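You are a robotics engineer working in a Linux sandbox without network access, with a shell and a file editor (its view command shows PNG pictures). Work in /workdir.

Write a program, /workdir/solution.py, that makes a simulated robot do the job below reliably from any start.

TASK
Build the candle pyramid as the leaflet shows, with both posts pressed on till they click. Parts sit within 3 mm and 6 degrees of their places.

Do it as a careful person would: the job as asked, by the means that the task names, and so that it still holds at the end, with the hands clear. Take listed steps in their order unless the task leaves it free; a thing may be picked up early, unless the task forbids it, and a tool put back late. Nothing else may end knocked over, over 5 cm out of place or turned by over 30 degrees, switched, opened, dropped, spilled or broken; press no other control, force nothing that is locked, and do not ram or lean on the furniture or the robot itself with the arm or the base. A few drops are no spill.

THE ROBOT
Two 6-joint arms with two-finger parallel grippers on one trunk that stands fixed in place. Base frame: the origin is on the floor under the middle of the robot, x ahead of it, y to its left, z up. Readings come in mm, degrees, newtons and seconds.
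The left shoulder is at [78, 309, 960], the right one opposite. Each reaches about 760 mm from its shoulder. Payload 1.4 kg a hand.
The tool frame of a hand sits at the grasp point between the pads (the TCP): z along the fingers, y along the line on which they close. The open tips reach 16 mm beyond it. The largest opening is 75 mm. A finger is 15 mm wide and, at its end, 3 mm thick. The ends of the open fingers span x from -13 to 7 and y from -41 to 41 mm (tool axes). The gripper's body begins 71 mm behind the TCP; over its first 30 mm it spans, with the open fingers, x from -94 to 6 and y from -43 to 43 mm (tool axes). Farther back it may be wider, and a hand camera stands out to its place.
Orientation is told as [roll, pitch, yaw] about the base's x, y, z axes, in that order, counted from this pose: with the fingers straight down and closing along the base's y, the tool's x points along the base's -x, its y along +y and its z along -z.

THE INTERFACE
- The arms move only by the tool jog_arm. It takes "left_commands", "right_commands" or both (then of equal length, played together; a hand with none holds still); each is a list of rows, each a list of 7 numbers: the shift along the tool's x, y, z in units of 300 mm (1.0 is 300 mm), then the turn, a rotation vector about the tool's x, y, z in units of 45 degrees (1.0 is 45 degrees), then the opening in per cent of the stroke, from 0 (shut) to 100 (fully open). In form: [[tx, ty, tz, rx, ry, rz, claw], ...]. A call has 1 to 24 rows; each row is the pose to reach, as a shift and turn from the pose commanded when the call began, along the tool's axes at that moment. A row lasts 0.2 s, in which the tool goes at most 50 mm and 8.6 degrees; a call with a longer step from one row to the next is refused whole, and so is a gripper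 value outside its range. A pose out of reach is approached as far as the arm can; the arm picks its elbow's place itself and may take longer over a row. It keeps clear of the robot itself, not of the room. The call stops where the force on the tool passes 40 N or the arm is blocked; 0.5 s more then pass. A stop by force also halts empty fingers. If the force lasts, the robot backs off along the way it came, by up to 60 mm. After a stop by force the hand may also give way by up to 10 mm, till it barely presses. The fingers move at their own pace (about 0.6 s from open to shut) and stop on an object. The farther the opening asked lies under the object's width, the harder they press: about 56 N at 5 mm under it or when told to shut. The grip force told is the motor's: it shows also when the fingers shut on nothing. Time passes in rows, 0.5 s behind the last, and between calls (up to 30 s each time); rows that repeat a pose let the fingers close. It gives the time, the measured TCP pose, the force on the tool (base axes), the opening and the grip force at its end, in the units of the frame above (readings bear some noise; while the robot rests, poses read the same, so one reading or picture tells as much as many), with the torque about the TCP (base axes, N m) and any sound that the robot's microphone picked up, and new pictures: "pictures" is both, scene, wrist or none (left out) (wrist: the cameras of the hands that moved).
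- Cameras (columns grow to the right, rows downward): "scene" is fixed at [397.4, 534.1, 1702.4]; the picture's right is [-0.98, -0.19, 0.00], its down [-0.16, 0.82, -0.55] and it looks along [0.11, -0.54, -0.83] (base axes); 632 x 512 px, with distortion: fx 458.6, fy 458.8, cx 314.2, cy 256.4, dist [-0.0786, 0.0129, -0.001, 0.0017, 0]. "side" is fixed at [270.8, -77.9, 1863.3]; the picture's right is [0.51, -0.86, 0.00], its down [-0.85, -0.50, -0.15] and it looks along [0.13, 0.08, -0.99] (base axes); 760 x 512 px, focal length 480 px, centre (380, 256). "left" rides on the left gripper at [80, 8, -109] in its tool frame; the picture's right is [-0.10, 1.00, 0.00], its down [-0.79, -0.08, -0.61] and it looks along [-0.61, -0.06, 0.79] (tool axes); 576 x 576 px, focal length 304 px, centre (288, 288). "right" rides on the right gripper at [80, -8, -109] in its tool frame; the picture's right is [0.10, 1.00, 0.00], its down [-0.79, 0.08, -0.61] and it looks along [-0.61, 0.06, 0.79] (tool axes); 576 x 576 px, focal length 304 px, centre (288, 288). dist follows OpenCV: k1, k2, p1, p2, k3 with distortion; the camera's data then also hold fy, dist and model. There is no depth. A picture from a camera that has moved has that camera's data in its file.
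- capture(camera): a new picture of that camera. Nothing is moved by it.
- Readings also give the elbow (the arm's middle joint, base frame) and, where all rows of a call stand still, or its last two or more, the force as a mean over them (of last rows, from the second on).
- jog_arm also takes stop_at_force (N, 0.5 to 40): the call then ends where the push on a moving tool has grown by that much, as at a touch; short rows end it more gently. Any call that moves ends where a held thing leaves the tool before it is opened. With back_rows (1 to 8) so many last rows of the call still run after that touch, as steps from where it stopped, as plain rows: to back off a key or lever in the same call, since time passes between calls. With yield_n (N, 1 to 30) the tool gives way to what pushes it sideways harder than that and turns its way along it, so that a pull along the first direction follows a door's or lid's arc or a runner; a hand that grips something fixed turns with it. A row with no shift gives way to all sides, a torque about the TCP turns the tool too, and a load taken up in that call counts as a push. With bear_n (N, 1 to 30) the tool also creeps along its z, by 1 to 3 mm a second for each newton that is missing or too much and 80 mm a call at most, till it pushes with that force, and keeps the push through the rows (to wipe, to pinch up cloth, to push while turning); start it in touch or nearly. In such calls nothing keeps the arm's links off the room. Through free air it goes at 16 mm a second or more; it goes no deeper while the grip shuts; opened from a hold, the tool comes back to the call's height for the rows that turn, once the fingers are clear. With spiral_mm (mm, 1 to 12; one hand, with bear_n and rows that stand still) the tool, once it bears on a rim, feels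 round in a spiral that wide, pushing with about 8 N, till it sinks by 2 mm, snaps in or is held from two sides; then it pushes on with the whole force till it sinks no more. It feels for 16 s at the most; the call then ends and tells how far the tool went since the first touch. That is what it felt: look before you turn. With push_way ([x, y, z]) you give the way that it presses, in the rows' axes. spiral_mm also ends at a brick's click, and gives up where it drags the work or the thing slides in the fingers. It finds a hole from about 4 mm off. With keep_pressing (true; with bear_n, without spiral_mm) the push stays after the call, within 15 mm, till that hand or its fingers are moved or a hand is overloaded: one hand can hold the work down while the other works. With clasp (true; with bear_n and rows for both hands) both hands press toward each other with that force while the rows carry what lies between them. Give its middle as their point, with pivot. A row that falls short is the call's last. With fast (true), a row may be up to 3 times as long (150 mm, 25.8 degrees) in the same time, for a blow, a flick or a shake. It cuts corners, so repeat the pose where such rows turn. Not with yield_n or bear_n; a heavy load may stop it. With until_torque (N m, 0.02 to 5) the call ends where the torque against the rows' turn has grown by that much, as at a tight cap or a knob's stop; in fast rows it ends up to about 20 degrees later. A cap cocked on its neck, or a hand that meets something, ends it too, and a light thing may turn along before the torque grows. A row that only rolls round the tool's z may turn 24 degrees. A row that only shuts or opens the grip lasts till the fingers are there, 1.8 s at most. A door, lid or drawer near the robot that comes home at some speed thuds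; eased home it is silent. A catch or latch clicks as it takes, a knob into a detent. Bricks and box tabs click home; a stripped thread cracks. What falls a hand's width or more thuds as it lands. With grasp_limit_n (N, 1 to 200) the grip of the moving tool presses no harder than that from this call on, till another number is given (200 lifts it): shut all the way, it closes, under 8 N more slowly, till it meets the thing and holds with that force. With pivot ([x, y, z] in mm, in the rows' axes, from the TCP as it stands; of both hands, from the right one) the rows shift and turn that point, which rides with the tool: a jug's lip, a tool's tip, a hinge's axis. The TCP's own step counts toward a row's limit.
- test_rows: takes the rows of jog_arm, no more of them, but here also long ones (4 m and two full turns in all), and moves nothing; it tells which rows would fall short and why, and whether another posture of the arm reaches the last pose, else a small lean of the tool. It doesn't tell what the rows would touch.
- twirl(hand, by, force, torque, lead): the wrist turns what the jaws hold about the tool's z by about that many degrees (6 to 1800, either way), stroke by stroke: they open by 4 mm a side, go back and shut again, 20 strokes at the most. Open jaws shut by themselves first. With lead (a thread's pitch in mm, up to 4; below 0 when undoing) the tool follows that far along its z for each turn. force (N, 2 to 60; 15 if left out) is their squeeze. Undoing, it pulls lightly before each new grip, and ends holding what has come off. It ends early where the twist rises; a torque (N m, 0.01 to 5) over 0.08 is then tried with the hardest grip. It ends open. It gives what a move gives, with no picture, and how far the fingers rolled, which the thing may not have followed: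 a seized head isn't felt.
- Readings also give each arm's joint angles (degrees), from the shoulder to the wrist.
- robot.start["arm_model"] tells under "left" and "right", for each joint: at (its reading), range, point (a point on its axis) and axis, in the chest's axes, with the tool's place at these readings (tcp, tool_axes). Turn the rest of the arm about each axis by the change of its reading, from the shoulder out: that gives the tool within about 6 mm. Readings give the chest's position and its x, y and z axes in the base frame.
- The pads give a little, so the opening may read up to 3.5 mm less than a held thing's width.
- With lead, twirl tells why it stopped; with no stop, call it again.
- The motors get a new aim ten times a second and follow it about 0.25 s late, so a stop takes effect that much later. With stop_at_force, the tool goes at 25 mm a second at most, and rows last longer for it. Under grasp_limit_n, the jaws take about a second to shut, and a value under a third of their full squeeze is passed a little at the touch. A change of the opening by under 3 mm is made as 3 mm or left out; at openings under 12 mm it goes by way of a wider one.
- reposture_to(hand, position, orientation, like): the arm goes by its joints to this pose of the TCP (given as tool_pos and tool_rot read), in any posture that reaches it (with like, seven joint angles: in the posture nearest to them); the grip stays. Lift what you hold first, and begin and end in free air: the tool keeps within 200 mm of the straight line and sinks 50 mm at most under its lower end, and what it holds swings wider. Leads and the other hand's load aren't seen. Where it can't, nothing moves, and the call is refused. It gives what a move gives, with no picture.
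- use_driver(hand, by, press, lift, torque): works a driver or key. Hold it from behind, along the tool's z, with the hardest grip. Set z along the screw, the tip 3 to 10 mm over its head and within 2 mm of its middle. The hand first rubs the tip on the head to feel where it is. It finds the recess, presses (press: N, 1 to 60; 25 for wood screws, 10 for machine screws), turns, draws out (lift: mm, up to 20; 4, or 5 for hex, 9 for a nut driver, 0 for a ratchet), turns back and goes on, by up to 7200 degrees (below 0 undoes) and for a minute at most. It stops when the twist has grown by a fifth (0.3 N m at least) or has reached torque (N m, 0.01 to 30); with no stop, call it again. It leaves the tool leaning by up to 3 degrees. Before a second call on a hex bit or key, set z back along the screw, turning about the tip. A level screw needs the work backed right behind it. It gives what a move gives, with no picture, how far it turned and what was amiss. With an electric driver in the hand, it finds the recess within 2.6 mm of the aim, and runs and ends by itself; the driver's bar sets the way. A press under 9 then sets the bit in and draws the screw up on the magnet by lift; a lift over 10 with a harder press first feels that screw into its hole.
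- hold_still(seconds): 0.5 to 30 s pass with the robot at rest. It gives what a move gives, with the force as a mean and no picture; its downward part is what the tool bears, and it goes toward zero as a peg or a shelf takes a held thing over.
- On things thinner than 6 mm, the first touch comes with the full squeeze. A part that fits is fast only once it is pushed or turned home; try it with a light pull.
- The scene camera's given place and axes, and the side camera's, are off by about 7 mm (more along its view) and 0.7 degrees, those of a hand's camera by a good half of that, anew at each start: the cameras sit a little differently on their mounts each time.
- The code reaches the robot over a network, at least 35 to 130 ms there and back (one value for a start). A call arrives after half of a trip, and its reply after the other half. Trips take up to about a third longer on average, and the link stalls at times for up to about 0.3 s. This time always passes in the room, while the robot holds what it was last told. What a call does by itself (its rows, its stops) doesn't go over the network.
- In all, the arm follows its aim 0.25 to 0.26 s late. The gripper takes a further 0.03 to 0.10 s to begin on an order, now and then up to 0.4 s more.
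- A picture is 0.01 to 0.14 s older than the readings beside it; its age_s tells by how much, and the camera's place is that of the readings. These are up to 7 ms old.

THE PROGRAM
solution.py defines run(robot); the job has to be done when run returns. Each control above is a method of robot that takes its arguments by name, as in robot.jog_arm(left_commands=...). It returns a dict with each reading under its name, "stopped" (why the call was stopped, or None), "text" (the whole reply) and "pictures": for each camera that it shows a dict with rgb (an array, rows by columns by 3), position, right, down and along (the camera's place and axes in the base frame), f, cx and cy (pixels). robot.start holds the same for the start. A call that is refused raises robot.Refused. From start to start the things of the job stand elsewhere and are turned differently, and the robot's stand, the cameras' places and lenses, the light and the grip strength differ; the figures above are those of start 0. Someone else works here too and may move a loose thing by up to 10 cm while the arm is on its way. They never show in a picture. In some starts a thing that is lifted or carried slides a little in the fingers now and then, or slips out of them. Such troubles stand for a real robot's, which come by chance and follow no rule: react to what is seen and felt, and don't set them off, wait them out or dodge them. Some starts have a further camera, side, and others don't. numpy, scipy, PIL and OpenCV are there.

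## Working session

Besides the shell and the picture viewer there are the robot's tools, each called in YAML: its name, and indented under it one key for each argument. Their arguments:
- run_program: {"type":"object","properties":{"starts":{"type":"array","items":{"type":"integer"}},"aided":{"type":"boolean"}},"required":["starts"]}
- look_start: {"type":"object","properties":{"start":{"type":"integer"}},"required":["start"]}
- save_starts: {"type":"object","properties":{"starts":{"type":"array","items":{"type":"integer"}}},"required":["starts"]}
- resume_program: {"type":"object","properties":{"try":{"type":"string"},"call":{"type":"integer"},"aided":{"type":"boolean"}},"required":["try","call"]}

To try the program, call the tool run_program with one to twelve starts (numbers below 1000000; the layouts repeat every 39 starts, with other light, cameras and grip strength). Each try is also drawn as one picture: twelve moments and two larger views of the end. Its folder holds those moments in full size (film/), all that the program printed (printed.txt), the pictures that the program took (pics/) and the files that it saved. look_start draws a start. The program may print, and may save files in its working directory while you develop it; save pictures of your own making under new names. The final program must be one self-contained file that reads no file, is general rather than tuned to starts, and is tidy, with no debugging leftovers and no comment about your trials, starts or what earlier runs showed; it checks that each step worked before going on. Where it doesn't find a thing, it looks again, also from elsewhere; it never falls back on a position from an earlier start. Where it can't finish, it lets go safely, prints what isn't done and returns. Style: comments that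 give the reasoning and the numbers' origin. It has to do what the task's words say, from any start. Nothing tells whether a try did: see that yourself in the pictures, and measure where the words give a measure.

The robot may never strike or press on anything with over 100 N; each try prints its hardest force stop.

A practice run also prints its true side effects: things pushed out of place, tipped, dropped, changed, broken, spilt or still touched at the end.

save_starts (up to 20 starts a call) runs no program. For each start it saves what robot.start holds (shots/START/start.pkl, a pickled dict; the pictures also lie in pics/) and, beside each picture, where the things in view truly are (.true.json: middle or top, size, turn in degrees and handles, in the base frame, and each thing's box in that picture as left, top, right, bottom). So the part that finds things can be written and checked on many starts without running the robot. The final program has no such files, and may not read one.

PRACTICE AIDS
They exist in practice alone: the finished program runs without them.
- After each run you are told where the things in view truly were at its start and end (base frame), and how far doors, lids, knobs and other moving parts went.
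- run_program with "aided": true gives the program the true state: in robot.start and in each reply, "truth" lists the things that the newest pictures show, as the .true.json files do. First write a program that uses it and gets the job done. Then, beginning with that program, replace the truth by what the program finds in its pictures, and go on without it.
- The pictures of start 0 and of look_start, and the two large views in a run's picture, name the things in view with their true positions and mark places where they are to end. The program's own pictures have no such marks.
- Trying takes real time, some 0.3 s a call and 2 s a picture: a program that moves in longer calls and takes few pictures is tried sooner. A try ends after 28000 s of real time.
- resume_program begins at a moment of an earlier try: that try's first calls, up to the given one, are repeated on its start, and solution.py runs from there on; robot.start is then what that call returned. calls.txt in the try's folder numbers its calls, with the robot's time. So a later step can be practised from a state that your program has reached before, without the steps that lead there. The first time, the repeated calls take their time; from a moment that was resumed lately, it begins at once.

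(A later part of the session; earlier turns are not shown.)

View /workdir/runs/026_start0/film.png

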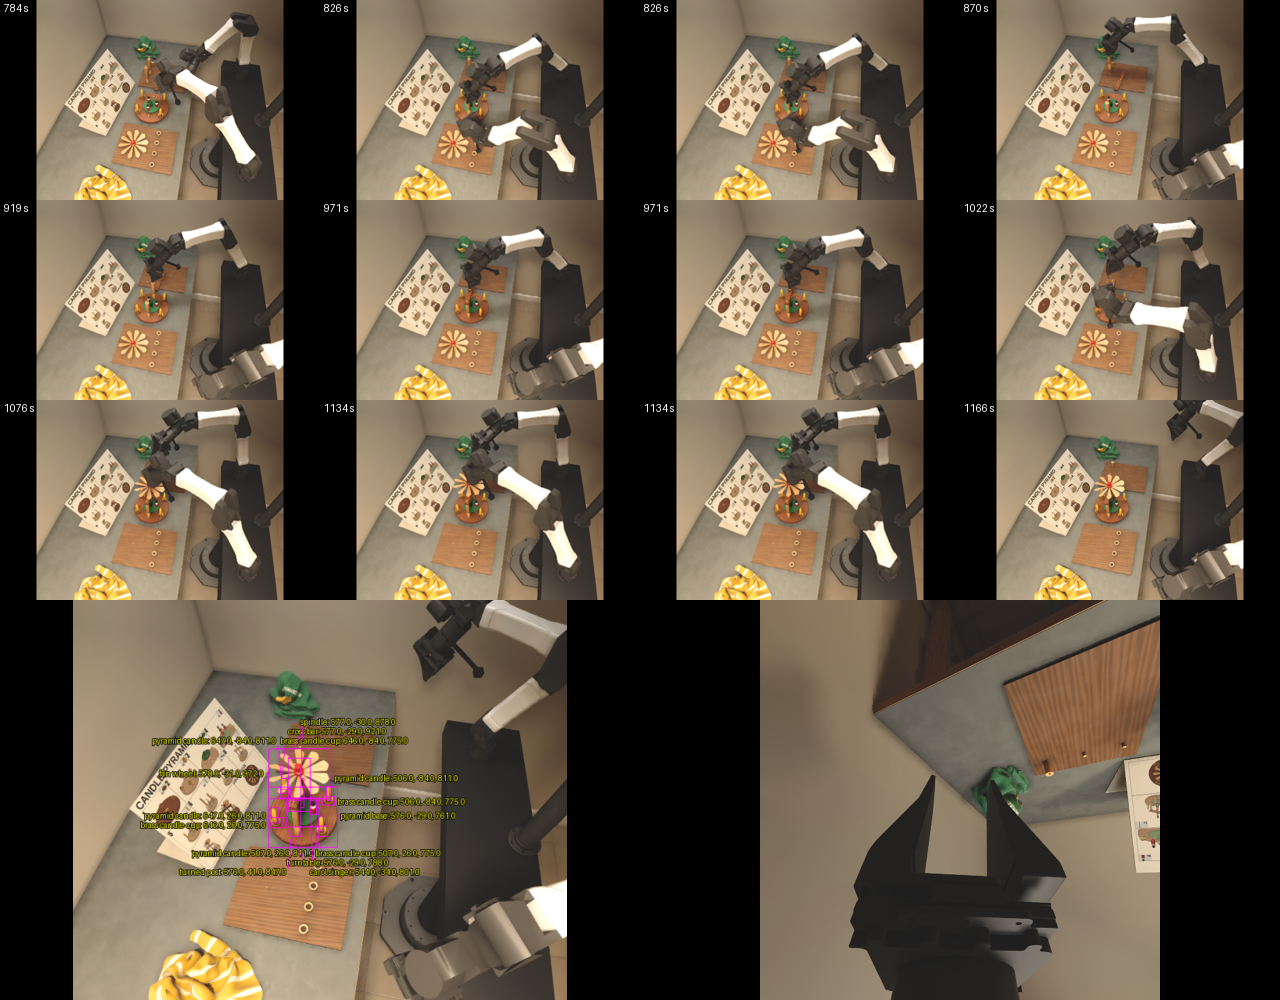

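```bash
cd /workdir && cat src/10_poses.py src/20_arm.py
```

```text
from contextlib import suppress
from copy import copy
from itertools import product

import cv2
import numpy as np
from scipy.ndimage import distance_transform_edt
from scipy.optimize import least_squares, nnls
from scipy.sparse.csgraph import dijkstra
from scipy.spatial.distance import cdist
from scipy.spatial.transform import Rotation

# --------------------------------------------------------------------------------------------
# Poses are 4 x 4 matrices in mm; angles are in degrees. Most helpers also take stacks of them.
# --------------------------------------------------------------------------------------------

norm, inv = np.linalg.norm, np.linalg.inv


def shift(x=0.0, y=0.0, z=0.0):
    place = np.stack(np.broadcast_arrays(x, y, z), -1)
    pose = np.tile(np.eye(4), place.shape[:-1] + (1, 1))
    pose[..., :3, 3] = place
    return pose


def turn(axis, degrees):
    i, j = {"x": (1, 2), "y": (2, 0), "z": (0, 1)}[axis]
    angle = np.radians(degrees)
    pose = np.tile(np.eye(4), np.shape(angle) + (1, 1))
    pose[..., i, i] = pose[..., j, j] = np.cos(angle)
    pose[..., j, i], pose[..., i, j] = np.sin(angle), -np.sin(angle)
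    return pose


def carry(pose, points):
    """Points given in the frame of a pose, in the frame that the pose is given in."""
    return np.asarray(points) @ np.swapaxes(pose[..., :3, :3], -1, -2) + (
        pose[..., None, :3, 3] if pose.ndim > 2 else pose[:3, 3])


def nudged(pose, step, centre):
    """The pose after a shift (step[:3]) and a turn (rotation vector step[3:]) about a centre."""
    move = shift(*(centre + step[:3]))
    move[:3, :3] = Rotation.from_rotvec(step[3:], degrees=True).as_matrix()
    return move @ shift(*-centre) @ pose


def gap(start, end, centre):
    """The step that nudged() needs to get from one pose to another."""
    move = end @ inv(start)
    return np.r_[carry(move, centre) - centre,
                 Rotation.from_matrix(move[:3, :3]).as_rotvec(degrees=True)]


def bearing(vector):
    return np.degrees(np.arctan2(vector[..., 1], vector[..., 0]))


def lean(pose):
    """Angle between a pose's z axis and the vertical."""
    return np.degrees(np.arccos(np.clip(pose[..., 2, 2], -1, 1)))


def circle(radius, count, height=0.0):
    angle = np.arange(count) * 2 * np.pi / count
    return np.c_[radius * np.cos(angle), radius * np.sin(angle), np.full(count, height)]


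FINGERS_DOWN = turn("y", 180)


def hand_pose(place, yaw, tilt):
    """A tool pose whose fingers close level and point ahead of straight down by tilt."""
    return shift(*place) @ turn("z", yaw) @ turn("y", -np.asarray(tilt)) @ FINGERS_DOWN


# --------------------------------------------------------------------------------------------
# The arms
# --------------------------------------------------------------------------------------------

# Link lengths and joint ranges are those of robot.start["arm_model"]; the ranges are cut by the
# few degrees that an aim has to lie ahead of a joint, and so that the elbow never locks straight.
WRIST_TO_TOOL = turn("y", 90) @ shift(44, 0, 166.3)
UPPER_ARM, FOREARM = 264.0, np.hypot(245, 60)
LOWEST = np.array([-140, -80, 30, -84, 7, -113])
HIGHEST = np.array([165, 110, 168, 84, 173, 113])
# Per joint, in degrees: how far the aim must lead before friction lets the link go, and how far
# the motor, whose angle is what is read, runs ahead of the link in the gears' play.
FRICTION = np.array([0.5, 1.35, 1.1, 1.2, 0.92, 0.75])
BALANCE = np.array([0, -0.15, -0.4, 0, 0, 0])  # the middle of that band, against the arm's weight
PLAY = np.array([0.25, 0.08, 0.04, 0.06, 0.06, 0.08])
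SAG = np.array([0.7, 0.35, 0.45])  # degrees that the lifting joints give with the arm stretched out
STIFFNESS = np.array([80, 80, 80, 10, 10, 10])  # N m per radian, from torque readings against lead
STROKE = 75.0
# One stage of a run-in, about 8.5 mm down, and the joints that steer it: shoulder and wrist.
RUN_IN = np.array([0, 1.1, 0, -0.8, 0.6, 0.4])
SHOULDER, PLUMB, STEERING, TURNING = np.array([[0, 1, 0, 0, 0, 0], [0, 1, 0, 1, 0, 0],
                                               [0, 1, 0, 1, 1, 0], [0, 1, 0, 1, 1, 1]])


class Hitch(Exception):
    """A step did not work as planned; the caller may look again and try anew."""


def links(sign, q):
    """Poses of the elbow, the wrist and the tool; sign is 1 for the left arm, -1 for the right."""
    q = np.moveaxis(np.asarray(q, float), -1, 0)
    elbow = (shift(60, 300 * sign, 960) @ turn("z", -sign * q[0]) @ shift(20) @ turn("y", q[1])
             @ shift(z=UPPER_ARM) @ turn("y", q[2] - 90))
    wrist = elbow @ shift(245, 0, 60) @ turn("y", q[3])
    tool = wrist @ shift(74) @ turn("z", sign * (q[4] - 90)) @ turn("x", -sign * q[5])
    return elbow, wrist, tool @ WRIST_TO_TOOL


def angles(sign, tool):
    """The inverse of links(). A pose that is too far away yields a straight elbow."""
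    flange = tool @ inv(WRIST_TO_TOOL)
    centre = flange[..., :3, 3] - [60, 300 * sign, 960]
    swing = bearing(centre)
    flange = turn("z", -swing) @ flange
    pitch = np.arctan2(-flange[..., 2, 0], flange[..., 0, 0])
    sweep = np.degrees(np.arcsin(np.clip(flange[..., 1, 0], -1, 1)))
    rest = turn("z", -sweep) @ turn("y", -np.degrees(pitch)) @ flange
    roll = np.degrees(np.arctan2(rest[..., 2, 1], rest[..., 1, 1]))
    out = np.hypot(centre[..., 0], centre[..., 1]) - 20 - 74 * np.cos(pitch)
    up = centre[..., 2] + 74 * np.sin(pitch)
    bend = np.arccos(np.clip(
        (out ** 2 + up ** 2 - UPPER_ARM ** 2 - FOREARM ** 2) / (2 * UPPER_ARM * FOREARM), -1, 1))
    shoulder = np.degrees(np.arctan2(out, up) - np.arctan2(FOREARM * np.sin(bend),
                                                           UPPER_ARM + FOREARM * np.cos(bend)))
    elbow = np.degrees(bend + np.arctan2(60, 245))
    return np.stack([-sign * swing, shoulder, elbow, np.degrees(pitch) - shoulder - elbow + 90,
                     90 + sign * sweep, -sign * roll], -1)


def joint_errors(flaws, q):
    """How far the links truly stand from their readings: six zero errors, and a sag of the three
    lifting joints that grows with the reach of the weight they carry."""
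    upper, fore, hand = np.moveaxis(np.radians(np.cumsum(q[..., 1:4], -1) - [0, 90, 90]), -1, 0)
    hand = np.cos(hand) * (74 + 70 * np.sin(np.radians(q[..., 4])))
    fore = 1.25 * (245 * np.cos(fore) + 60 * np.sin(fore)) + hand
    upper = 1.6 * UPPER_ARM * np.sin(upper) + fore
    errors = flaws[:6] + np.zeros_like(q)
    errors[..., 1:4] += flaws[6:9] * np.stack([upper / 800, fore / 400, hand / 150], -1)
    return errors


class Arm:
    """One arm. Poses are true ones, as far as the calibration knows; q holds the links' angles as
    the robot counts them, and aim the angles that the motors were last told."""

    def __init__(self, robot, side):
        self.robot, self.side = robot, side
        self.sign = 1 if side == "left" else -1
        self.flaws, self.trunk = np.r_[np.zeros(6), SAG], np.eye(4)
        self.grey = np.array([0.05, -0.12])  # the table's usual hue, till it has been measured
        self.claw, self.sounds = 100.0, ""
        self.load = self.hold = self.grip = None  # what is held, how, and its pose in the tool frame
        self.note(robot.start, lost=True)
        self.mount = self.given_mount = (inv(links(self.sign, self.aim)[2])
                                         @ camera_pose(robot.start["pictures"][side]))

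    def note(self, reply, lost=False):
        """Takes in the readings. After a stop the robot's aim is lost; it lies near the pose."""
        roll, pitch, yaw = reply[self.side + "_tool_rot"]
        self.note_pose(shift(*reply[self.side + "_tool_pos"]) @ turn("z", yaw) @ turn("y", pitch)
                       @ turn("x", roll) @ FINGERS_DOWN, lost)
        self.width = reply[self.side + "_width"]
        self.sounds += reply.get("heard", "")

    def note_pose(self, read, lost=False):
        motors = angles(self.sign, read)
        if lost:
            self.aim = motors
        self.q = motors - PLAY * np.tanh((self.aim - motors) / 0.4)

    @property
    def tool(self):
        return self.links(self.q)[2]

    def links(self, q):
        return [self.trunk @ link for link in links(self.sign, q + joint_errors(self.flaws, q))]

    def angles(self, tool):
        """Angles that put the tool at a pose, and whether the joints allow them."""
        true = angles(self.sign, inv(self.trunk) @ tool)
        q = true - joint_errors(self.flaws, true - joint_errors(self.flaws, true))
        return q, ((q > LOWEST) & (q < HIGHEST)).all(-1) & (true[..., 2] > 20)

    def send(self, aims, **options):
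        """Plays joint aims as rows, each counted from the aim at the start of its call."""
        for first in range(0, len(aims), 24):
            batch = np.array(aims[first:first + 24])
            steps = inv(links(self.sign, self.aim)[2]) @ links(self.sign, batch)[2]
            turns = Rotation.from_matrix(steps[:, :3, :3]).as_rotvec(degrees=True)
            rows = np.c_[steps[:, :3, 3] / 300, turns / 45, np.full(len(batch), self.claw)]
            reply = self.robot.jog_arm(**{self.side + "_commands": rows.tolist()}, **options)
            self.aim = batch[-1]
            trouble = reply["stopped"] or ("out of reach" in reply["text"] and "out of reach")
            self.note(reply, lost=bool(trouble))
            if trouble:
                raise Hitch(f"the {self.side} arm stopped: {trouble}")

    def rows_between(self, start, end, pace):
        """Steps of at most pace mm; a degree counts as 5.5 mm, as in a row's limits. A long move
        starts and ends gently, so that the soft arm does not swing."""
        count = 1
        while True:
            parts = np.linspace(0, 1, count + 1)[:, None]
            path = start + (end - start) * (parts if count < 5 else np.sin(parts * np.pi / 2) ** 2)
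            tools = links(self.sign, path)[2]
            steps = inv(tools[:-1]) @ tools[1:]
            longest = max(norm(steps[:, :3, 3], axis=1).max(), 5.5 * np.degrees(
                Rotation.from_matrix(steps[:, :3, :3]).magnitude()).max())
            if longest <= pace:
                return list(path[1:])
            count = max(count + 1, int(count * longest / pace))

    def follow(self, path, pace=40, rest=0):
        """Moves the links through a list of angles, good to a few mm. Each joint's aim runs ahead
        by most of its friction; a slow move first waits for the joints that have to turn back."""
        aims, last, lead = [self.aim], self.q, self.aim - self.q
        for q in path:
            way = np.sign(q - last) * (abs(q - last) > 0.1)
            needed = 0.8 * way * FRICTION + BALANCE
            lead, before = np.where(way * (needed - lead) > 0, needed, lead), lead
            if pace < 20 and len(aims) == 1 and abs(lead - before).max() > 0.6:
                aims += self.rows_between(self.aim, last + lead, 40)
                aims.append(aims[-1])
            aims += self.rows_between(aims[-1], q + lead, pace)
            last = q
        self.send(aims[1:] + aims[-1:] * rest)

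    def line(self, goal):
        """Angles along the straight way to a pose, about 15 mm apart."""
        start = self.tool
        step = gap(start, goal, start[:3, 3])
        count = 1 + int(max(norm(step[:3]) / 15, norm(step[3:]) / 6))
        q = self.angles(np.array([nudged(start, step * part, start[:3, 3])
                                  for part in np.arange(1, count + 1) / count]))[0]
        # The planned limits leave a reserve, of which a correction may use a part.
        if (q < LOWEST - 3).any() or (q > HIGHEST + 3).any():
            raise Hitch(f"the {self.side} arm cannot reach along a line")
        return q

    def slide(self, goal, pace=10):
        self.follow(self.line(goal), pace)

    def relax(self):
        """Takes the strain off whatever the hand is holding."""
        self.send(self.rows_between(self.aim, self.q + BALANCE, 25))

    def rates(self, point):
        """Shift of a point (tool frame) and turn of the tool per degree of each joint."""
        tools = self.links(self.q + np.eye(7, 6, -1) / 100)[2]
        return np.transpose([gap(tools[0], t, carry(tools[0], point)) * 100 for t in tools[1:]])

    def before(self, goal, stages, steering=STEERING):
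        """The posture from which so many stages of descend() lead to a pose."""
        return self.angles(goal)[0] - stages * RUN_IN * steering

    def wind_up(self, goal, stages, steering):
        self.slide(self.links(self.before(goal, stages, steering))[2], 12)

    def descend(self, goal, point, stages=1, steering=STEERING, newtons=0):
        """Takes the next of the stages that bring a point (tool frame) to its place at a goal pose.

        A joint that turns back has to cross its friction band, whose width is known only to some
        mm at the tool, while one that goes on keeps its lead and follows within about 1 mm. So as
        few joints as possible steer, each in one direction, and the others are left at rest."""
        weights = np.array([1, 1, 1, 0, 0, 1.2 * steering[5]])  # a degree of yaw is 1.2 mm at a post
        rates = weights[:, None] * self.rates(point) * steering
        error = weights * gap(self.tool, goal, carry(self.tool, point))
        step = np.linalg.solve(rates.T @ rates + 0.06 * np.eye(6), rates.T @ error) / stages
        way = np.sign(step) * (abs(step) > 0.08)
        taut = way * (self.aim - self.q - BALANCE) / FRICTION
        lead = way * FRICTION * np.where((taut > 0.4) & (taut < 1.7), (1 + taut) / 2, 1) + BALANCE
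        self.send(np.linspace(self.aim, self.q + step + lead + self.strain(point, newtons), 5)[1:])

    def strain(self, point, newtons):
        """The leads with which a point (tool frame) pushes straight down. The joints are springs of
        unlike stiffness: an aim straight below would fold the wrist and shove the work away."""
        return np.degrees(np.degrees(-newtons * self.rates(point)[2] / 1000) / STIFFNESS)

    def press(self, point, newtons):
        """Pushes down for half a second. The robot ends a hard push as blocked, which does no harm."""
        rest = self.q + self.strain(point, 2)
        ramp = self.rows_between(rest, self.q + self.strain(point, newtons), 42)
        with suppress(Hitch):
            self.send([rest, *ramp, ramp[-1], ramp[-1], *ramp[-2::-1], rest])

    def set_width(self, width):
        self.claw = float(np.clip(width / STROKE * 100, 0, 100))
        self.send([self.aim])

    def squeeze(self, newtons):
        self.claw = 0.0
        self.send([self.aim] * 2, grasp_limit_n=newtons)


def camera_pose(picture):
    """The camera's pose: x to the picture's right, y down it, z along the view."""
    pose = shift(*picture["position"])
    pose[:3, :3] = Rotation.from_matrix(
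        np.transpose([picture["right"], picture["down"], picture["along"]])).as_matrix()
    return pose
```

```bash
cd /workdir && cat src/30_shapes.py src/40_vision.py
```

```text
# --------------------------------------------------------------------------------------------
# The things' shapes. Sizes are in mm, measured by fitting these outlines to calibrated pictures.
# --------------------------------------------------------------------------------------------

TABLE, TRAY = 740.0, 749.0


def lathe(*profile, at=(0, 0), rims=(), drawn=True):
    """A turned piece: (radius, height) from the bottom up. Rims are further circles that show,
    such as a bore's mouth. A piece that is not drawn only hides things and is kept clear of."""
    return np.array(profile, float), np.array([*at, 0.0]), rims, drawn


class Kind:
    """A shape, with its z axis up and its origin under it, prepared for drawing its outline.

    marks are heights on the axis around which, out to about patch, the thing shows a colour.
    rests are the leans at which it may lie, each with the origin's height over the ground."""

    def __init__(self, name, pieces, colour=None, marks=(), patch=6, rests=((0, 0),), block=None,
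                 period=0):
        self.name, self.colour, self.marks, self.patch, self.rests = name, colour, marks, patch, rests
        self.period = period  # degrees after which the shape repeats about z; 0 if it is round
        cones, flanks, creases = [], [], []
        for profile, at, rims, drawn in pieces:
            for (r0, z0), (r1, z1) in zip(profile, profile[1:]):
                if z1 > z0:
                    slope = (r1 - r0) / (z1 - z0)
                    cones.append((*at[:2], z0, z1, r0, slope))
                    count = drawn * int((z1 - z0) ** 0.75 * 0.8 + 0.3)
                    flanks += [(*at[:2], z0 + rise, r0 + slope * rise, slope)
                               for rise in (np.arange(count) + 0.5) * (z1 - z0) / max(count, 1)]
            sides = np.diff(np.r_[[[0, profile[0, 1]]], profile, [[0, profile[-1, 1]]]], axis=0)
            normals = sides[:, ::-1] * [1, -1] / norm(sides, axis=1)[:, None]
            if drawn:
                creases += [self.crease(at, *corner, *normals[i:i + 2])
                            for i, corner in enumerate(profile)]
            creases += [self.crease(at, *rim, (0, 1), (0, -1)) for rim in rims]
        if block:
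            creases += self.block_edges(np.array(block, float))
        self.cones, self.flanks = np.array(cones), np.reshape(flanks, (-1, 5))
        self.creases = np.concatenate(creases) if creases else np.zeros((0, 4, 3))
        self.height = self.cones[:, 3].max()
        self.radii = self.cones[:, 4] + np.maximum(
            self.cones[:, 5] * (self.cones[:, 3] - self.cones[:, 2]), 0)
        self.radius = (norm(self.cones[:, :2], axis=1) + self.radii).max()
        # Points all over the surface, to keep a carried thing clear of others.
        self.skin = np.concatenate([
            circle(radius, 6 + int(radius / 2.5), z) + (x, y, 0) for x, y, z0, z1, r0, slope in cones
            for z in np.linspace(z0, z1, 2 + int((z1 - z0) / 20))
            for radius in np.arange(r0 + slope * (z - z0), 0, -25)])

    @staticmethod
    def crease(at, radius, height, below, above):
        """Points of a circle, each with its tangent and the normals of the faces that meet there."""
        out, up = circle(1, int(10 * np.sqrt(radius))), np.array([0, 0, 1.0])
        return np.stack([at + radius * out + height * up, np.cross(up, out),
                         below[0] * out + below[1] * up, above[0] * out + above[1] * up], 1)

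    @staticmethod
    def block_edges(size):
        edges, axes = [], np.eye(3)
        for i, j, k in ((0, 1, 2), (1, 2, 0), (2, 0, 1)):
            for a, b in ((1, 1), (1, -1), (-1, 1), (-1, -1)):
                middle = (a * axes[j] + b * axes[k] + axes[2]) * size / 2
                edges.append([(middle + axes[i] * size * part, axes[i] * a * b, a * axes[j], b * axes[k])
                              for part in np.linspace(-0.45, 0.45, int(size[i] ** 0.65))])
        return edges

    def outline(self, eye):
        """Points and tangents of the edges that face an eye: creases and the cones' contours."""
        points, tangents, first, second = np.swapaxes(self.creases, 0, 1)
        faces = ((eye - points) * first).sum(1) > 0, ((eye - points) * second).sum(1) > 0
        convex = (np.cross(first, second) * tangents).sum(1) * np.where(self.period == 180, 0, 1) <= 1e-9
        sharp = (first * second).sum(1) < 0.85
        keep = (faces[0] ^ faces[1]) & convex | faces[0] & faces[1] & sharp
        toward = eye - self.flanks[:, :3]
        radius, slope = self.flanks[:, 3:4], self.flanks[:, 4:5]
        cosine = (radius + slope * toward[:, 2:]) / norm(toward[:, :2], axis=1, keepdims=True)
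        grazed = abs(cosine[:, 0]) < 1
        points, tangents = [points[keep]], [tangents[keep]]
        for side in (-1, 1):
            angle = np.radians(bearing(toward)) + side * np.arccos(np.clip(cosine[:, 0], -1, 1))
            out = np.c_[np.cos(angle), np.sin(angle), 0 * angle]
            points.append((self.flanks[:, :3] + radius * out)[grazed])
            tangents.append((slope * out + [0, 0, 1])[grazed])
        return np.concatenate(points), np.concatenate(tangents)


RINGS = [(70, 55), (70, -55), (-70, 55), (-70, -55)]
POST_PEGS = [(0, 70), (0, -70)]
SINGER_PEGS = circle(33, 3)[:, :2]

BASE = Kind("base", [
    lathe((108, 6), (108, 18.7), (105, 22)),
    lathe((15.7, 22), (15.7, 27.5), (2.9, 27.5), (2.9, 40.4), (1.3, 42)),
    *[lathe((15.55, 22), (15.55, 30), at=at, rims=[(12.3, 30)]) for at in RINGS],
    *[lathe((4, 22), (4, 34.5), (2.5, 36), at=at) for at in POST_PEGS]],
    "brass", marks=[27], patch=13, period=180)
CUP = Kind("cup", [lathe((10.3, 0), (10.3, 9), (17, 11), (17, 13), (9.6, 13), (9.6, 27.3),
                         rims=[(8, 27.3)])],
           "brass", marks=[13], patch=14, rests=[(0, 0), (54, 8.3), (115, 20.2)])
SINGER = Kind("singer", [lathe((9.5, 0), (8.8, 28.5), (5, 33.5), (6.8, 37.5), (6.4, 43.5), (8.4, 43.5),
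                               (8.4, 44.6), (5.9, 44.6), (5.9, 51.8), rims=[(8.8, 28.5)])],
              "red", marks=[6, 18], patch=9, rests=[(0, 0), (90, 9.5), (60, 8.2)])
CANDLE = Kind("candle", [lathe((7, 0), (7, 62.5), (2, 72.7)), lathe((1, 72), (1, 78), drawn=False)],
              "brass", marks=[24, 40, 56], rests=[(0, 0), (90, 7)])
TURNTABLE = Kind("turntable", [
    lathe((50, 1.5), (50, 6.6)), lathe((8.8, 6.6), (8.8, 39.6), rims=[(6.8, 39.6)]),
    *[lathe((2.7, 6.6), (2.7, 14.7), (1.7, 15.7), at=at) for at in SINGER_PEGS]],
    "green", marks=[6], patch=40, period=120)
POST = Kind("post", [lathe((9.9, 0), (9.9, 32), (7.5, 35.5), (9.9, 40.5), (7.5, 46.5), (9.9, 50.2),
                           (9.9, 150.3), (3.85, 150.3), (3.85, 167), (1.9, 170))],
            "wood", marks=[60, 90, 120, 145], rests=[(0, 0), (90, 9.9)])
BAR = Kind("bar", [
    lathe((7.3, 13.5), (7.3, 18), rims=[(5.8, 18)]),
    *[lathe((11.5, 0), (11.5, 13.5), at=(0, y), drawn=False, rims=[(4.15, 13.5)] * (abs(y) == 70))
      for y in (-76, -70, -52, -35, -17, 0, 17, 35, 52, 70, 76)]],
    "brass", marks=[17], block=(24, 172, 13.5), period=180)
SPINDLE = Kind("spindle", [lathe((2.35, 0), (2.35, 150), (6.8, 150), (6.8, 165.8), (2.2, 165.8),
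                                 (2.2, 178.5), (1.1, 180.5))],
               "brass", marks=[158], rests=[(0, 0), (88, 2.4)])
FAN = Kind("fan", [lathe((13.7, 11.5), (13.7, 17.3), (8.6, 20.2), (8.6, 35.3), (4.9, 39.6)),
                   lathe((83, 0), (83, 11), drawn=False)], "red", marks=[18, 30], patch=10)
# Candles and the spindle come standing in wooden holders, which stay on the trays.
HOLDERS = {CANDLE: Kind("holder", [lathe((12, 0), (12, 14), drawn=False)]),
           SPINDLE: Kind("holder", [lathe((10.5, 0), (10.5, 40), drawn=False)])}


class Thing:
    def __init__(self, kind, pose):
        self.kind, self.pose, self.score = kind, pose, 0.0
        self.failures = 0  # grows, per arm and hold, with each try at it that goes wrong
        self.host = self.seat = None  # once built in: the thing that it sits on, and where

    def middle(self):
        return carry(self.pose, (0, 0, self.kind.height / 2))

    def extent(self):
        return np.hypot(self.kind.radius, self.kind.height / 2)

    def hides(self, points, eye):
        """Which points' sight lines cut one of the cones, shrunk so that its own edges stay."""
        lengths = norm(eye - points, axis=1, keepdims=True)
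        way = (eye - points) / lengths
        close = norm(np.cross(self.middle() - points, way), axis=1) < self.extent()
        if close.any():
            x, y, z0, z1, r0, slope = self.kind.cones.T
            px, py, pz = carry(inv(self.pose), points[close]).T[..., None]
            dx, dy, dz = (way[close] @ self.pose[:3, :3] + 1e-9).T[..., None]
            ends = (z0 + 0.1 - pz) / dz, (z1 - 0.1 - pz) / dz
            enter = np.maximum(np.minimum(*ends), 0.3)
            leave = np.minimum(np.maximum(*ends), lengths[close])
            px, py, r, dr = px - x, py - y, r0 - 0.35 + slope * (pz - z0), slope * dz
            a, b, c = dx * dx + dy * dy - dr * dr, px * dx + py * dy - r * dr, px * px + py * py - r * r
            inside = [(a * s + 2 * b) * s + c < 0
                      for s in (enter, leave, np.clip(-b / (a + 1e-12), enter, leave))]
            close[close] = (np.any(inside, 0) & (leave > enter)).any(1)
        return close

    def distance(self, points):
        """From points to the thing, its cones taken as cylinders; negative inside."""
        x, y, z0, z1 = self.kind.cones.T[:4]
        px, py, pz = carry(inv(self.pose), points).T[..., None]
        out, beyond = np.hypot(px - x, py - y) - self.kind.radii, np.maximum(z0 - pz, pz - z1)
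        return (np.hypot(np.maximum(out, 0), np.maximum(beyond, 0))
                + np.minimum(np.maximum(out, beyond), 0)).min(1)


def hand_spheres(width):
    """Groups of spheres (x, y, z, radius) that fill the hand, in the tool frame: two fingers, the
    body, the wrist and the camera on its stalk. The fingers were measured in side views."""
    finger = []
    for z in (14.5, 9, 2, -7, -18, -31, -46, -62):
        back, radius = [np.interp(z, (-62, -50, -10, 16), sizes)
                        for sizes in ((-90, -66, -30, -7), (13, 12.2, 3.7, 1.5))]
        finger += [(x, width / 2 + radius, z, radius)
                   for x in np.linspace(back + radius, 7 - radius, 4)]
    body = [(x, y, -85, 20) for x in (-77, -44, -11) for y in (-27, 0, 27)]
    wrist = [(-44, 0, z, 32) for z in (-115, -145, -175)]
    camera = [(x, 0, -122, 7) for x in (0, 15, 30, 45, 60)] + [(87, 0, -118, 24)]
    return [np.array(group) for group in (finger, np.multiply(finger, (1, -1, 1, 1)), body, wrist, camera)]


def arm_spheres(arm, q, width):
    """The hand's groups and the forearm in the base frame, for one set of angles or a stack."""
    elbow, wrist, tool = arm.links(q)
    forearm = np.array([(x, 0, min(x, 60), 42) for x in (0, 50, 100, 150, 200, 245)])
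    frames = [tool] * 5 + [elbow, wrist]
    groups = hand_spheres(width) + [forearm, np.array([(35, 0, 0, 40), (74, 0, 0, 42)])]
    return [(carry(frame, group[:, :3]), group[:, 3]) for frame, group in zip(frames, groups)]


# --------------------------------------------------------------------------------------------
# Pictures, and fitting outlines to them
# --------------------------------------------------------------------------------------------

def sample(image, pixels):
    return cv2.remap(image, pixels.astype(np.float32), None, cv2.INTER_LINEAR,
                     borderMode=cv2.BORDER_REPLICATE)


class Picture:
    """A hand camera's picture. Its pose starts as the arm's calibration has it."""

    def __init__(self, arm, raw, arms):
        self.arm, self.rgb, self.focal = arm, raw["rgb"], raw["f"]
        self.centre = np.array([raw["cx"], raw["cy"]]) - 0.5
        self.postures = {each: (each.q.copy(), each.width) for each in arms}
        # The square root evens out the contrast of edges in light and in shadow.
        self.tone = cv2.GaussianBlur(np.sqrt(self.rgb.astype(np.float32) + 4), (0, 0), 0.6)
        across, down = (cv2.Sobel(self.tone, -1, *order) / 8 for order in ((1, 0), (0, 1)))
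        # Edge strength with its doubled direction, so that both polarities count alike.
        grain = cv2.GaussianBlur(np.dstack([(across ** 2 - down ** 2).sum(2),
                                            (2 * across * down).sum(2)]), (0, 0), 0.8)
        self.grain = grain / (norm(grain, axis=2, keepdims=True) + 0.06)
        self.refresh()

    def reckoned(self):
        return self.arm.links(self.postures[self.arm][0])[2] @ self.arm.mount

    def refresh(self):
        """Takes over the latest calibration, and masks what the arms cover."""
        self.pose = self.reckoned()
        self.masked = np.zeros(self.rgb.shape[:2], np.uint8)
        for arm, posture in self.postures.items():
            for centres, radii in arm_spheres(arm, *posture)[:4 if arm is self.arm else None]:
                corners = (centres[:, None] + (1.25 * radii + 1.2)[:, None, None]
                           * (circle(1, 8) @ self.pose[:3, :3].T)).reshape(-1, 3)
                pixels, depths = self.project(corners)
                if (depths > 15).sum() > 2:
                    hull = cv2.convexHull(pixels[depths > 15].round().astype(np.int32))
                    cv2.fillConvexPoly(self.masked, hull, 1)

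    def project(self, points):
        local = (points - self.pose[:3, 3]) @ self.pose[:3, :3]
        return local[..., :2] / np.maximum(local[..., 2:], 1) * self.focal + self.centre, local[..., 2]

    def shows(self, points, things=()):
        pixels, depths = self.project(points)
        shown = (depths > 30) & ((pixels > 4) & (pixels < len(self.rgb) - 5)).all(1)
        shown[shown] = self.masked[tuple(pixels[shown].round().astype(int).T[::-1])] == 0
        for thing in things:
            shown[shown] = ~thing.hides(points[shown], self.pose[:3, 3])
        return shown

    def edges(self, thing, others):
        """A thing's visible edge points: places, pixels, normals in the picture, and the rates at
        which a shift in space moves them along these normals."""
        eye = self.pose[:3, 3]
        points, tangents = thing.kind.outline(carry(inv(thing.pose), eye))
        points, tangents = carry(thing.pose, points), tangents @ thing.pose[:3, :3].T
        way = (thing.middle() - eye) / norm(thing.middle() - eye)
        shown = self.shows(points, [thing] + [
            other for other in others if other is not thing
            and norm(np.cross(other.middle() - eye, way)) < other.extent() + thing.extent()])
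        points, tangents = points[shown], tangents[shown]
        pixels, depths = self.project(points)
        planes = np.cross(points - eye, tangents)
        planes /= norm(planes @ self.pose[:3, :2], axis=1, keepdims=True) + 1e-9
        return points, pixels, planes @ self.pose[:3, :2], planes * self.focal / depths[:, None]

    def search(self, pixels, normals, spread):
        """For each point the offset of the likeliest edge along its normal, and its weight."""
        offsets = np.arange(-int(5 * spread + 4), int(5 * spread + 5)) / 2
        line = pixels[:, None] + normals[:, None] * offsets[:, None]
        sideways = normals[:, None, ::-1] * [1, -1]
        tones = sum(sample(self.tone, line + side * sideways) for side in (-1, 0, 1)) / 3
        slopes = norm(tones[:, 3:] - tones[:, :-3], axis=2) / 1.5
        before, slope, after = slopes[:, :-2], slopes[:, 1:-1], slopes[:, 2:]
        peak = (slope >= before) & (slope > after)
        places = offsets[2:-3] + 0.25 + 0.25 * peak * (before - after) / np.minimum(
            before - 2 * slope + after, -1e-6)
        best = np.arange(len(pixels)), (peak * slope * np.exp(-0.5 * (places / spread) ** 2)).argmax(1)
        strength = (peak * slope)[best] ** 2
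        return places[best], strength / (strength + 0.25)


def fit(pictures, things, movers, others, spreads=(3, 2, 1.5, 1, 1)):
    """Moves things and cameras till the things' outlines lie on the pictures' edges.

    Each mover is (members, frame, sigmas): its members move as one, and sigmas say how far it may
    be off along and about the frame's axes. Sets each thing's score, the share of its visible
    outline that meets an edge, and returns how many outline points were visible."""
    prior = np.concatenate([sigmas for _, _, sigmas in movers]).astype(float) ** -2
    frames, total = [frame for _, frame, _ in movers], np.zeros(len(prior))
    for spread in spreads:
        rows, offsets, weights, owners = [], [], [], []
        for picture in pictures:
            for number, thing in enumerate(things):
                points, pixels, normals, rates = picture.edges(thing, others)
                if len(points):
                    offset, weight = picture.search(pixels, normals, spread)
                    rows.append(np.hstack([
                        ((thing in members) - (picture in members)) * np.c_[
                            rates @ frame[:3, :3],
                            np.radians(np.cross(points - frame[:3, 3], rates)) @ frame[:3, :3]]
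                        for (members, _, _), frame in zip(movers, frames)]))
                    offsets, weights, owners = [*offsets, offset], [*weights, weight], [
                        *owners, np.full(len(points), number)]
        if not rows:
            for thing in things:
                thing.score = 0.0
            return 0
        rows, offsets, weights, owners = map(np.concatenate, (rows, offsets, weights, owners))
        step = np.zeros(len(prior))
        for _ in range(5):
            trust = weights / (1 + ((offsets - rows @ step) / (0.4 * spread)) ** 2) / spread ** 2
            step = np.linalg.solve(rows.T @ (rows * trust[:, None]) + np.diag(prior),
                                   rows.T @ (trust * offsets) - prior * total)
        total += step
        for index, (members, _, _) in enumerate(movers):
            moved = frames[index] @ nudged(np.eye(4), step[6 * index:6 * index + 6], np.zeros(3))
            for member in members:
                member.pose = moved @ inv(frames[index]) @ member.pose
            frames[index] = moved
    hits = weights * (abs(offsets - rows @ step) < 0.8)
    for number, thing in enumerate(things):
        thing.score = hits[owners == number].sum() / ((owners == number).sum() + 10)
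    return len(offsets)


def snap(pictures, thing, others, steps=8, levels=(0,)):
    """Shifts a thing over the ground to where its outline best meets edges of the same direction.
    This reaches farther than fit(). Returns the mean agreement."""
    views = [(picture, *picture.edges(thing, others)[1:]) for picture in pictures]
    nearest = min(norm(picture.pose[:3, 3] - thing.middle()) for picture in pictures)
    shifts = np.arange(-steps, steps + 1) * nearest / 180
    grid = np.stack(np.meshgrid(shifts, shifts, levels), -1).reshape(-1, 3)
    votes, count = np.zeros(len(grid)), 10
    for picture, pixels, normals, _ in views:
        if len(pixels):
            moves = picture.project(thing.middle() + grid)[0] - picture.project(thing.middle())[0]
            doubled = np.c_[normals[:, 0] ** 2 - normals[:, 1] ** 2, 2 * normals.prod(1)]
            votes += np.maximum((sample(picture.grain, pixels + moves[:, None]) * doubled).sum(2), 0).sum(1)
            count += len(pixels)
    best = np.argmax(votes - 1e-3 * norm(grid, axis=1))
    thing.pose = shift(*grid[best]) @ thing.pose
    return votes[best] / count
```

```bash
cd /workdir && cat src/50_finding.py
```

```text
# --------------------------------------------------------------------------------------------
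# Calibrating, and finding things
# --------------------------------------------------------------------------------------------

# Middle and half width of each material in (log red/green, log blue/green), the table being grey.
COLOURS = {"brass": ((0.27, -0.87), (0.3, 0.45)), "red": ((1.2, 0.0), (0.55, 0.35)),
           "green": ((-0.5, -0.3), (0.36, 0.25)), "wood": ((0.36, -0.27), (0.2, 0.18)),
           "grey": ((0.0, 0.0), (0.12, 0.12))}
GROUND_LEVEL = (TABLE + TRAY) / 2
GROUND = np.stack(np.broadcast_arrays(*np.ogrid[130:780:3, -620:620:3], GROUND_LEVEL), -1)


def hues(picture, points):
    rgb = picture.tone[tuple(picture.project(points)[0].round().astype(int).T[::-1])]
    return 2 * np.log(rgb[:, ::2] / rgb[:, 1:2])


def balance_colours(arm, pictures, base):
    """Takes the bare table around the base as the camera's grey."""
    points = carry(base.pose, circle(BASE.radius + 14, 120))
    arm.grey = np.median(np.concatenate(
        [hues(each, points[each.shows(points, [base])]) for each in pictures if each.arm is arm]), 0)


def votes(pictures, points, colour, things=()):
    """For each point, how many pictures show the colour there, and how many show the point."""
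    middle, width = COLOURS[colour]
    ayes, views = np.zeros((2, len(points)))
    for picture in pictures:
        shown = picture.shows(points, things)
        if shown.any():
            views += shown
            ayes[shown] += norm((hues(picture, points[shown]) - picture.arm.grey - middle) / width, axis=1) < 1
    return ayes, views


def find_mount(arm, pictures):
    """Corrects the camera's place on the hand by where it sees the open fingers' tips. In the
    brightest of several pictures the fingers alone stay dark."""
    left, top, zoom = 130, 200, 4
    tone = np.max([each.tone.mean(2) for each in pictures], 0)[top:top + 130, left:-left]
    tone = cv2.resize(tone, None, fx=zoom, fy=zoom, interpolation=cv2.INTER_CUBIC)
    dark = tone < np.percentile(tone, (5, 60)) @ (0.6, 0.4)
    _, labels, stats, _ = cv2.connectedComponentsWithStats(dark.astype(np.uint8))
    tips = []
    for label in 1 + np.argsort(-stats[1:, cv2.CC_STAT_AREA])[:2]:
        blob = np.argwhere(labels == label)[:, ::-1]
        tips.append(list((blob[blob[:, 1] < blob[:, 1].min() + 3 * zoom].mean(0) + 0.5) / zoom - 0.5))
    tips = (np.array(sorted(tips)) + (left, top) - pictures[0].centre) / pictures[0].focal

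    def misses(step):
        local = carry(inv(shift(*step) @ arm.mount), [(5.5, -39.3, 15.3), (5.5, 39.3, 15.3)])
        return (local[:, :2] / local[:, 2:] - tips).ravel()
    arm.mount = shift(*least_squares(misses, np.zeros(3)).x) @ arm.mount


def calibrate(arms, sightings, base):
    """Fits the joints' errors, the trunk's height and lean, and the base's place to the poses in
    which the cameras saw the base. The table is level, and its height is TABLE, by definition."""
    mounts, start = [arm.mount for arm in arms], base.pose
    # Expected values and their spread. The task tells of 2 to 6 degrees in all at the hand, and of
    # 0.4 degrees for a camera; the arms' weight leans the trunk by about a degree.
    usual = np.r_[[*np.zeros(6), *SAG, 0, 0, 0] * 2, 0, 0, -0.9, 0, 0, 0]
    sigmas = np.r_[[*[3] * 6, *[0.4] * 6] * 2, 8, 0.3, 0.4, 200, 200, 30]

    def misses(values):
        trunk = nudged(np.eye(4), np.r_[0, 0, values[24:27], 0], np.array([0, 0, 960]))
        for arm, mount, own in zip(arms, mounts, values[:24].reshape(2, 12)):
            arm.flaws, arm.trunk = own[:9], trunk
            arm.mount = nudged(mount, np.r_[0, 0, 0, own[9:]], np.zeros(3))
        base.pose = shift(*values[-3:-1]) @ start @ turn("z", values[-1])
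        # A sighting is good to about 0.7 mm and 0.15 degrees, the gears' play included.
        errors = np.ravel([gap(picture.reckoned() @ seen, base.pose, base.pose[:3, 3])
                           / ([0.7] * 3 + [0.15] * 3) for picture, seen in sightings])
        return np.r_[errors / (1 + (errors / 3) ** 2) ** 0.25, (values - usual) / sigmas]
    return misses(least_squares(misses, usual, x_scale=sigmas).x)[:-30].reshape(-1, 6)


def rest_poses(kind, rest, place):
    """The ways in which a thing may lie in one of its rests with its marks over a place."""
    tilt, rise = rest
    yaws = np.arange(0, 360, 20) if tilt else np.arange(0, kind.period or 1, 340 / kind.radius)
    poses = turn("z", yaws) @ turn("y", tilt)
    poses[:, :3, 3] = place - carry(poses, [(0, 0, np.mean(kind.marks))])[:, 0]
    poses[:, 2, 3] = GROUND_LEVEL + rise
    return poses


def resting(thing, across=6, up=2, tilt=None):
    """The mover for a thing that rests on the ground; one that stands is close to level."""
    tilt = tilt or (1.5 if lean(thing.pose) < 5 else 12)
    return [thing], shift(*thing.middle()), (across, across, up, tilt, tilt, 10)


def candidates(pictures, kind, others):
    """Places on the ground, best first, over which the pictures agree on the kind's colour."""
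    blobs = []
    for marks in [kind.marks] + [[rise] for tilt, rise in kind.rests if tilt > 85 and kind is not CUP]:
        ayes, views = np.mean([votes(pictures, GROUND.reshape(-1, 3) + (0, 0, mark), kind.colour)
                               for mark in marks], 0)
        share = (ayes / (views + 0.5)).reshape(GROUND.shape[:2])
        # A patch of the right size stands out from its surroundings; a cloth of that colour doesn't.
        blobs.append(cv2.GaussianBlur(share, (0, 0), kind.patch / 5)
                     - cv2.GaussianBlur(share, (0, 0), kind.patch * 0.8))
    share = blobs[0] if len(blobs) == 1 else np.maximum(blobs[0], 0.8 * blobs[1])
    peaks = (share == cv2.dilate(share, np.ones((11, 11)))) & (share > 0.04)
    return GROUND[peaks][np.argsort(-share[peaks])]


def sight_base(picture, guess=None):
    """The base's pose as one picture shows it, though the camera may be 7 degrees off."""
    best = Thing(BASE, None)
    for place in candidates([picture], BASE, [])[:10] if guess is None else [None]:
        tries = [Thing(BASE, pose) for pose in ([guess] if place is None else
                                                rest_poses(BASE, (0, -4.5), place)[::4])]
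        for thing in sorted(tries, key=lambda thing: -snap([picture], thing, []))[:2]:
            count = fit([picture], [thing], [resting(thing, 30, 30, 6)], [], (8, 6, 5, 4, 3, 2, 1.5, 1, 1))
            thing.score *= min(count / 350, 1)
            best = max(best, thing, key=lambda thing: thing.score)
        if best.score > 0.55:
            break
    return best


def plausible(pictures, thing, others):
    """1 if a thing shows its colour and has table or tray around it, as folds of cloth have not."""
    patch = np.concatenate([circle(thing.kind.patch, 12, mark) for mark in thing.kind.marks])
    ayes, views = votes(pictures, carry(thing.pose, patch), thing.kind.colour, others)
    around = circle(thing.extent() + 10, 24, GROUND_LEVEL) + thing.middle() * (1, 1, 0)
    bare, seen = np.sum([votes(pictures, around, colour, [thing, *others]) for colour in ("grey", "wood")], (0, 2))
    return min(ayes.sum() / (views.sum() + 1) / 0.25, 1) * min((2 * bare + 4) / (seen + 4) / 0.75, 1) ** 2


def refine(pictures, thing, others):
    """Fits a resting thing to pictures whose cameras may each be a little off."""
    pictures = [copy(picture) for picture in pictures]
    cameras = [([each], each.pose, (1, 1, 0.5, 0.1, 0.1, 0.1)) for each in pictures] * (len(pictures) > 1)
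    return fit(pictures, [thing], [resting(thing), *cameras], others)


def recognise(pictures, kind, place, others):
    """The best reading of what the nearest pictures show at a place as a thing of this kind."""
    mark = np.r_[place[:2], GROUND_LEVEL + np.mean(kind.marks)]
    pictures = sorted((each for each in pictures if each.shows(mark[None], others)[0]),
                      key=lambda each: norm(each.pose[:3, 3] - mark))[:4]
    best = Thing(kind, shift(*mark))
    for rest in kind.rests if pictures else []:
        tries = [Thing(kind, pose) for pose in rest_poses(kind, rest, place)]
        hiding = others + [Thing(HOLDERS[kind], shift(*place[:2], TRAY))
                           for _ in range(kind in HOLDERS and not rest[0])]
        levels = TABLE - GROUND_LEVEL, TRAY - GROUND_LEVEL
        for thing in sorted(tries, key=lambda thing: -snap(pictures, thing, hiding, 7, levels))[:2]:
            count = refine(pictures, thing, hiding)
            thing.score *= min(count / 150, 1) * plausible(pictures, thing, hiding)
            best = max(best, thing, key=lambda thing: thing.score)
    return best
```

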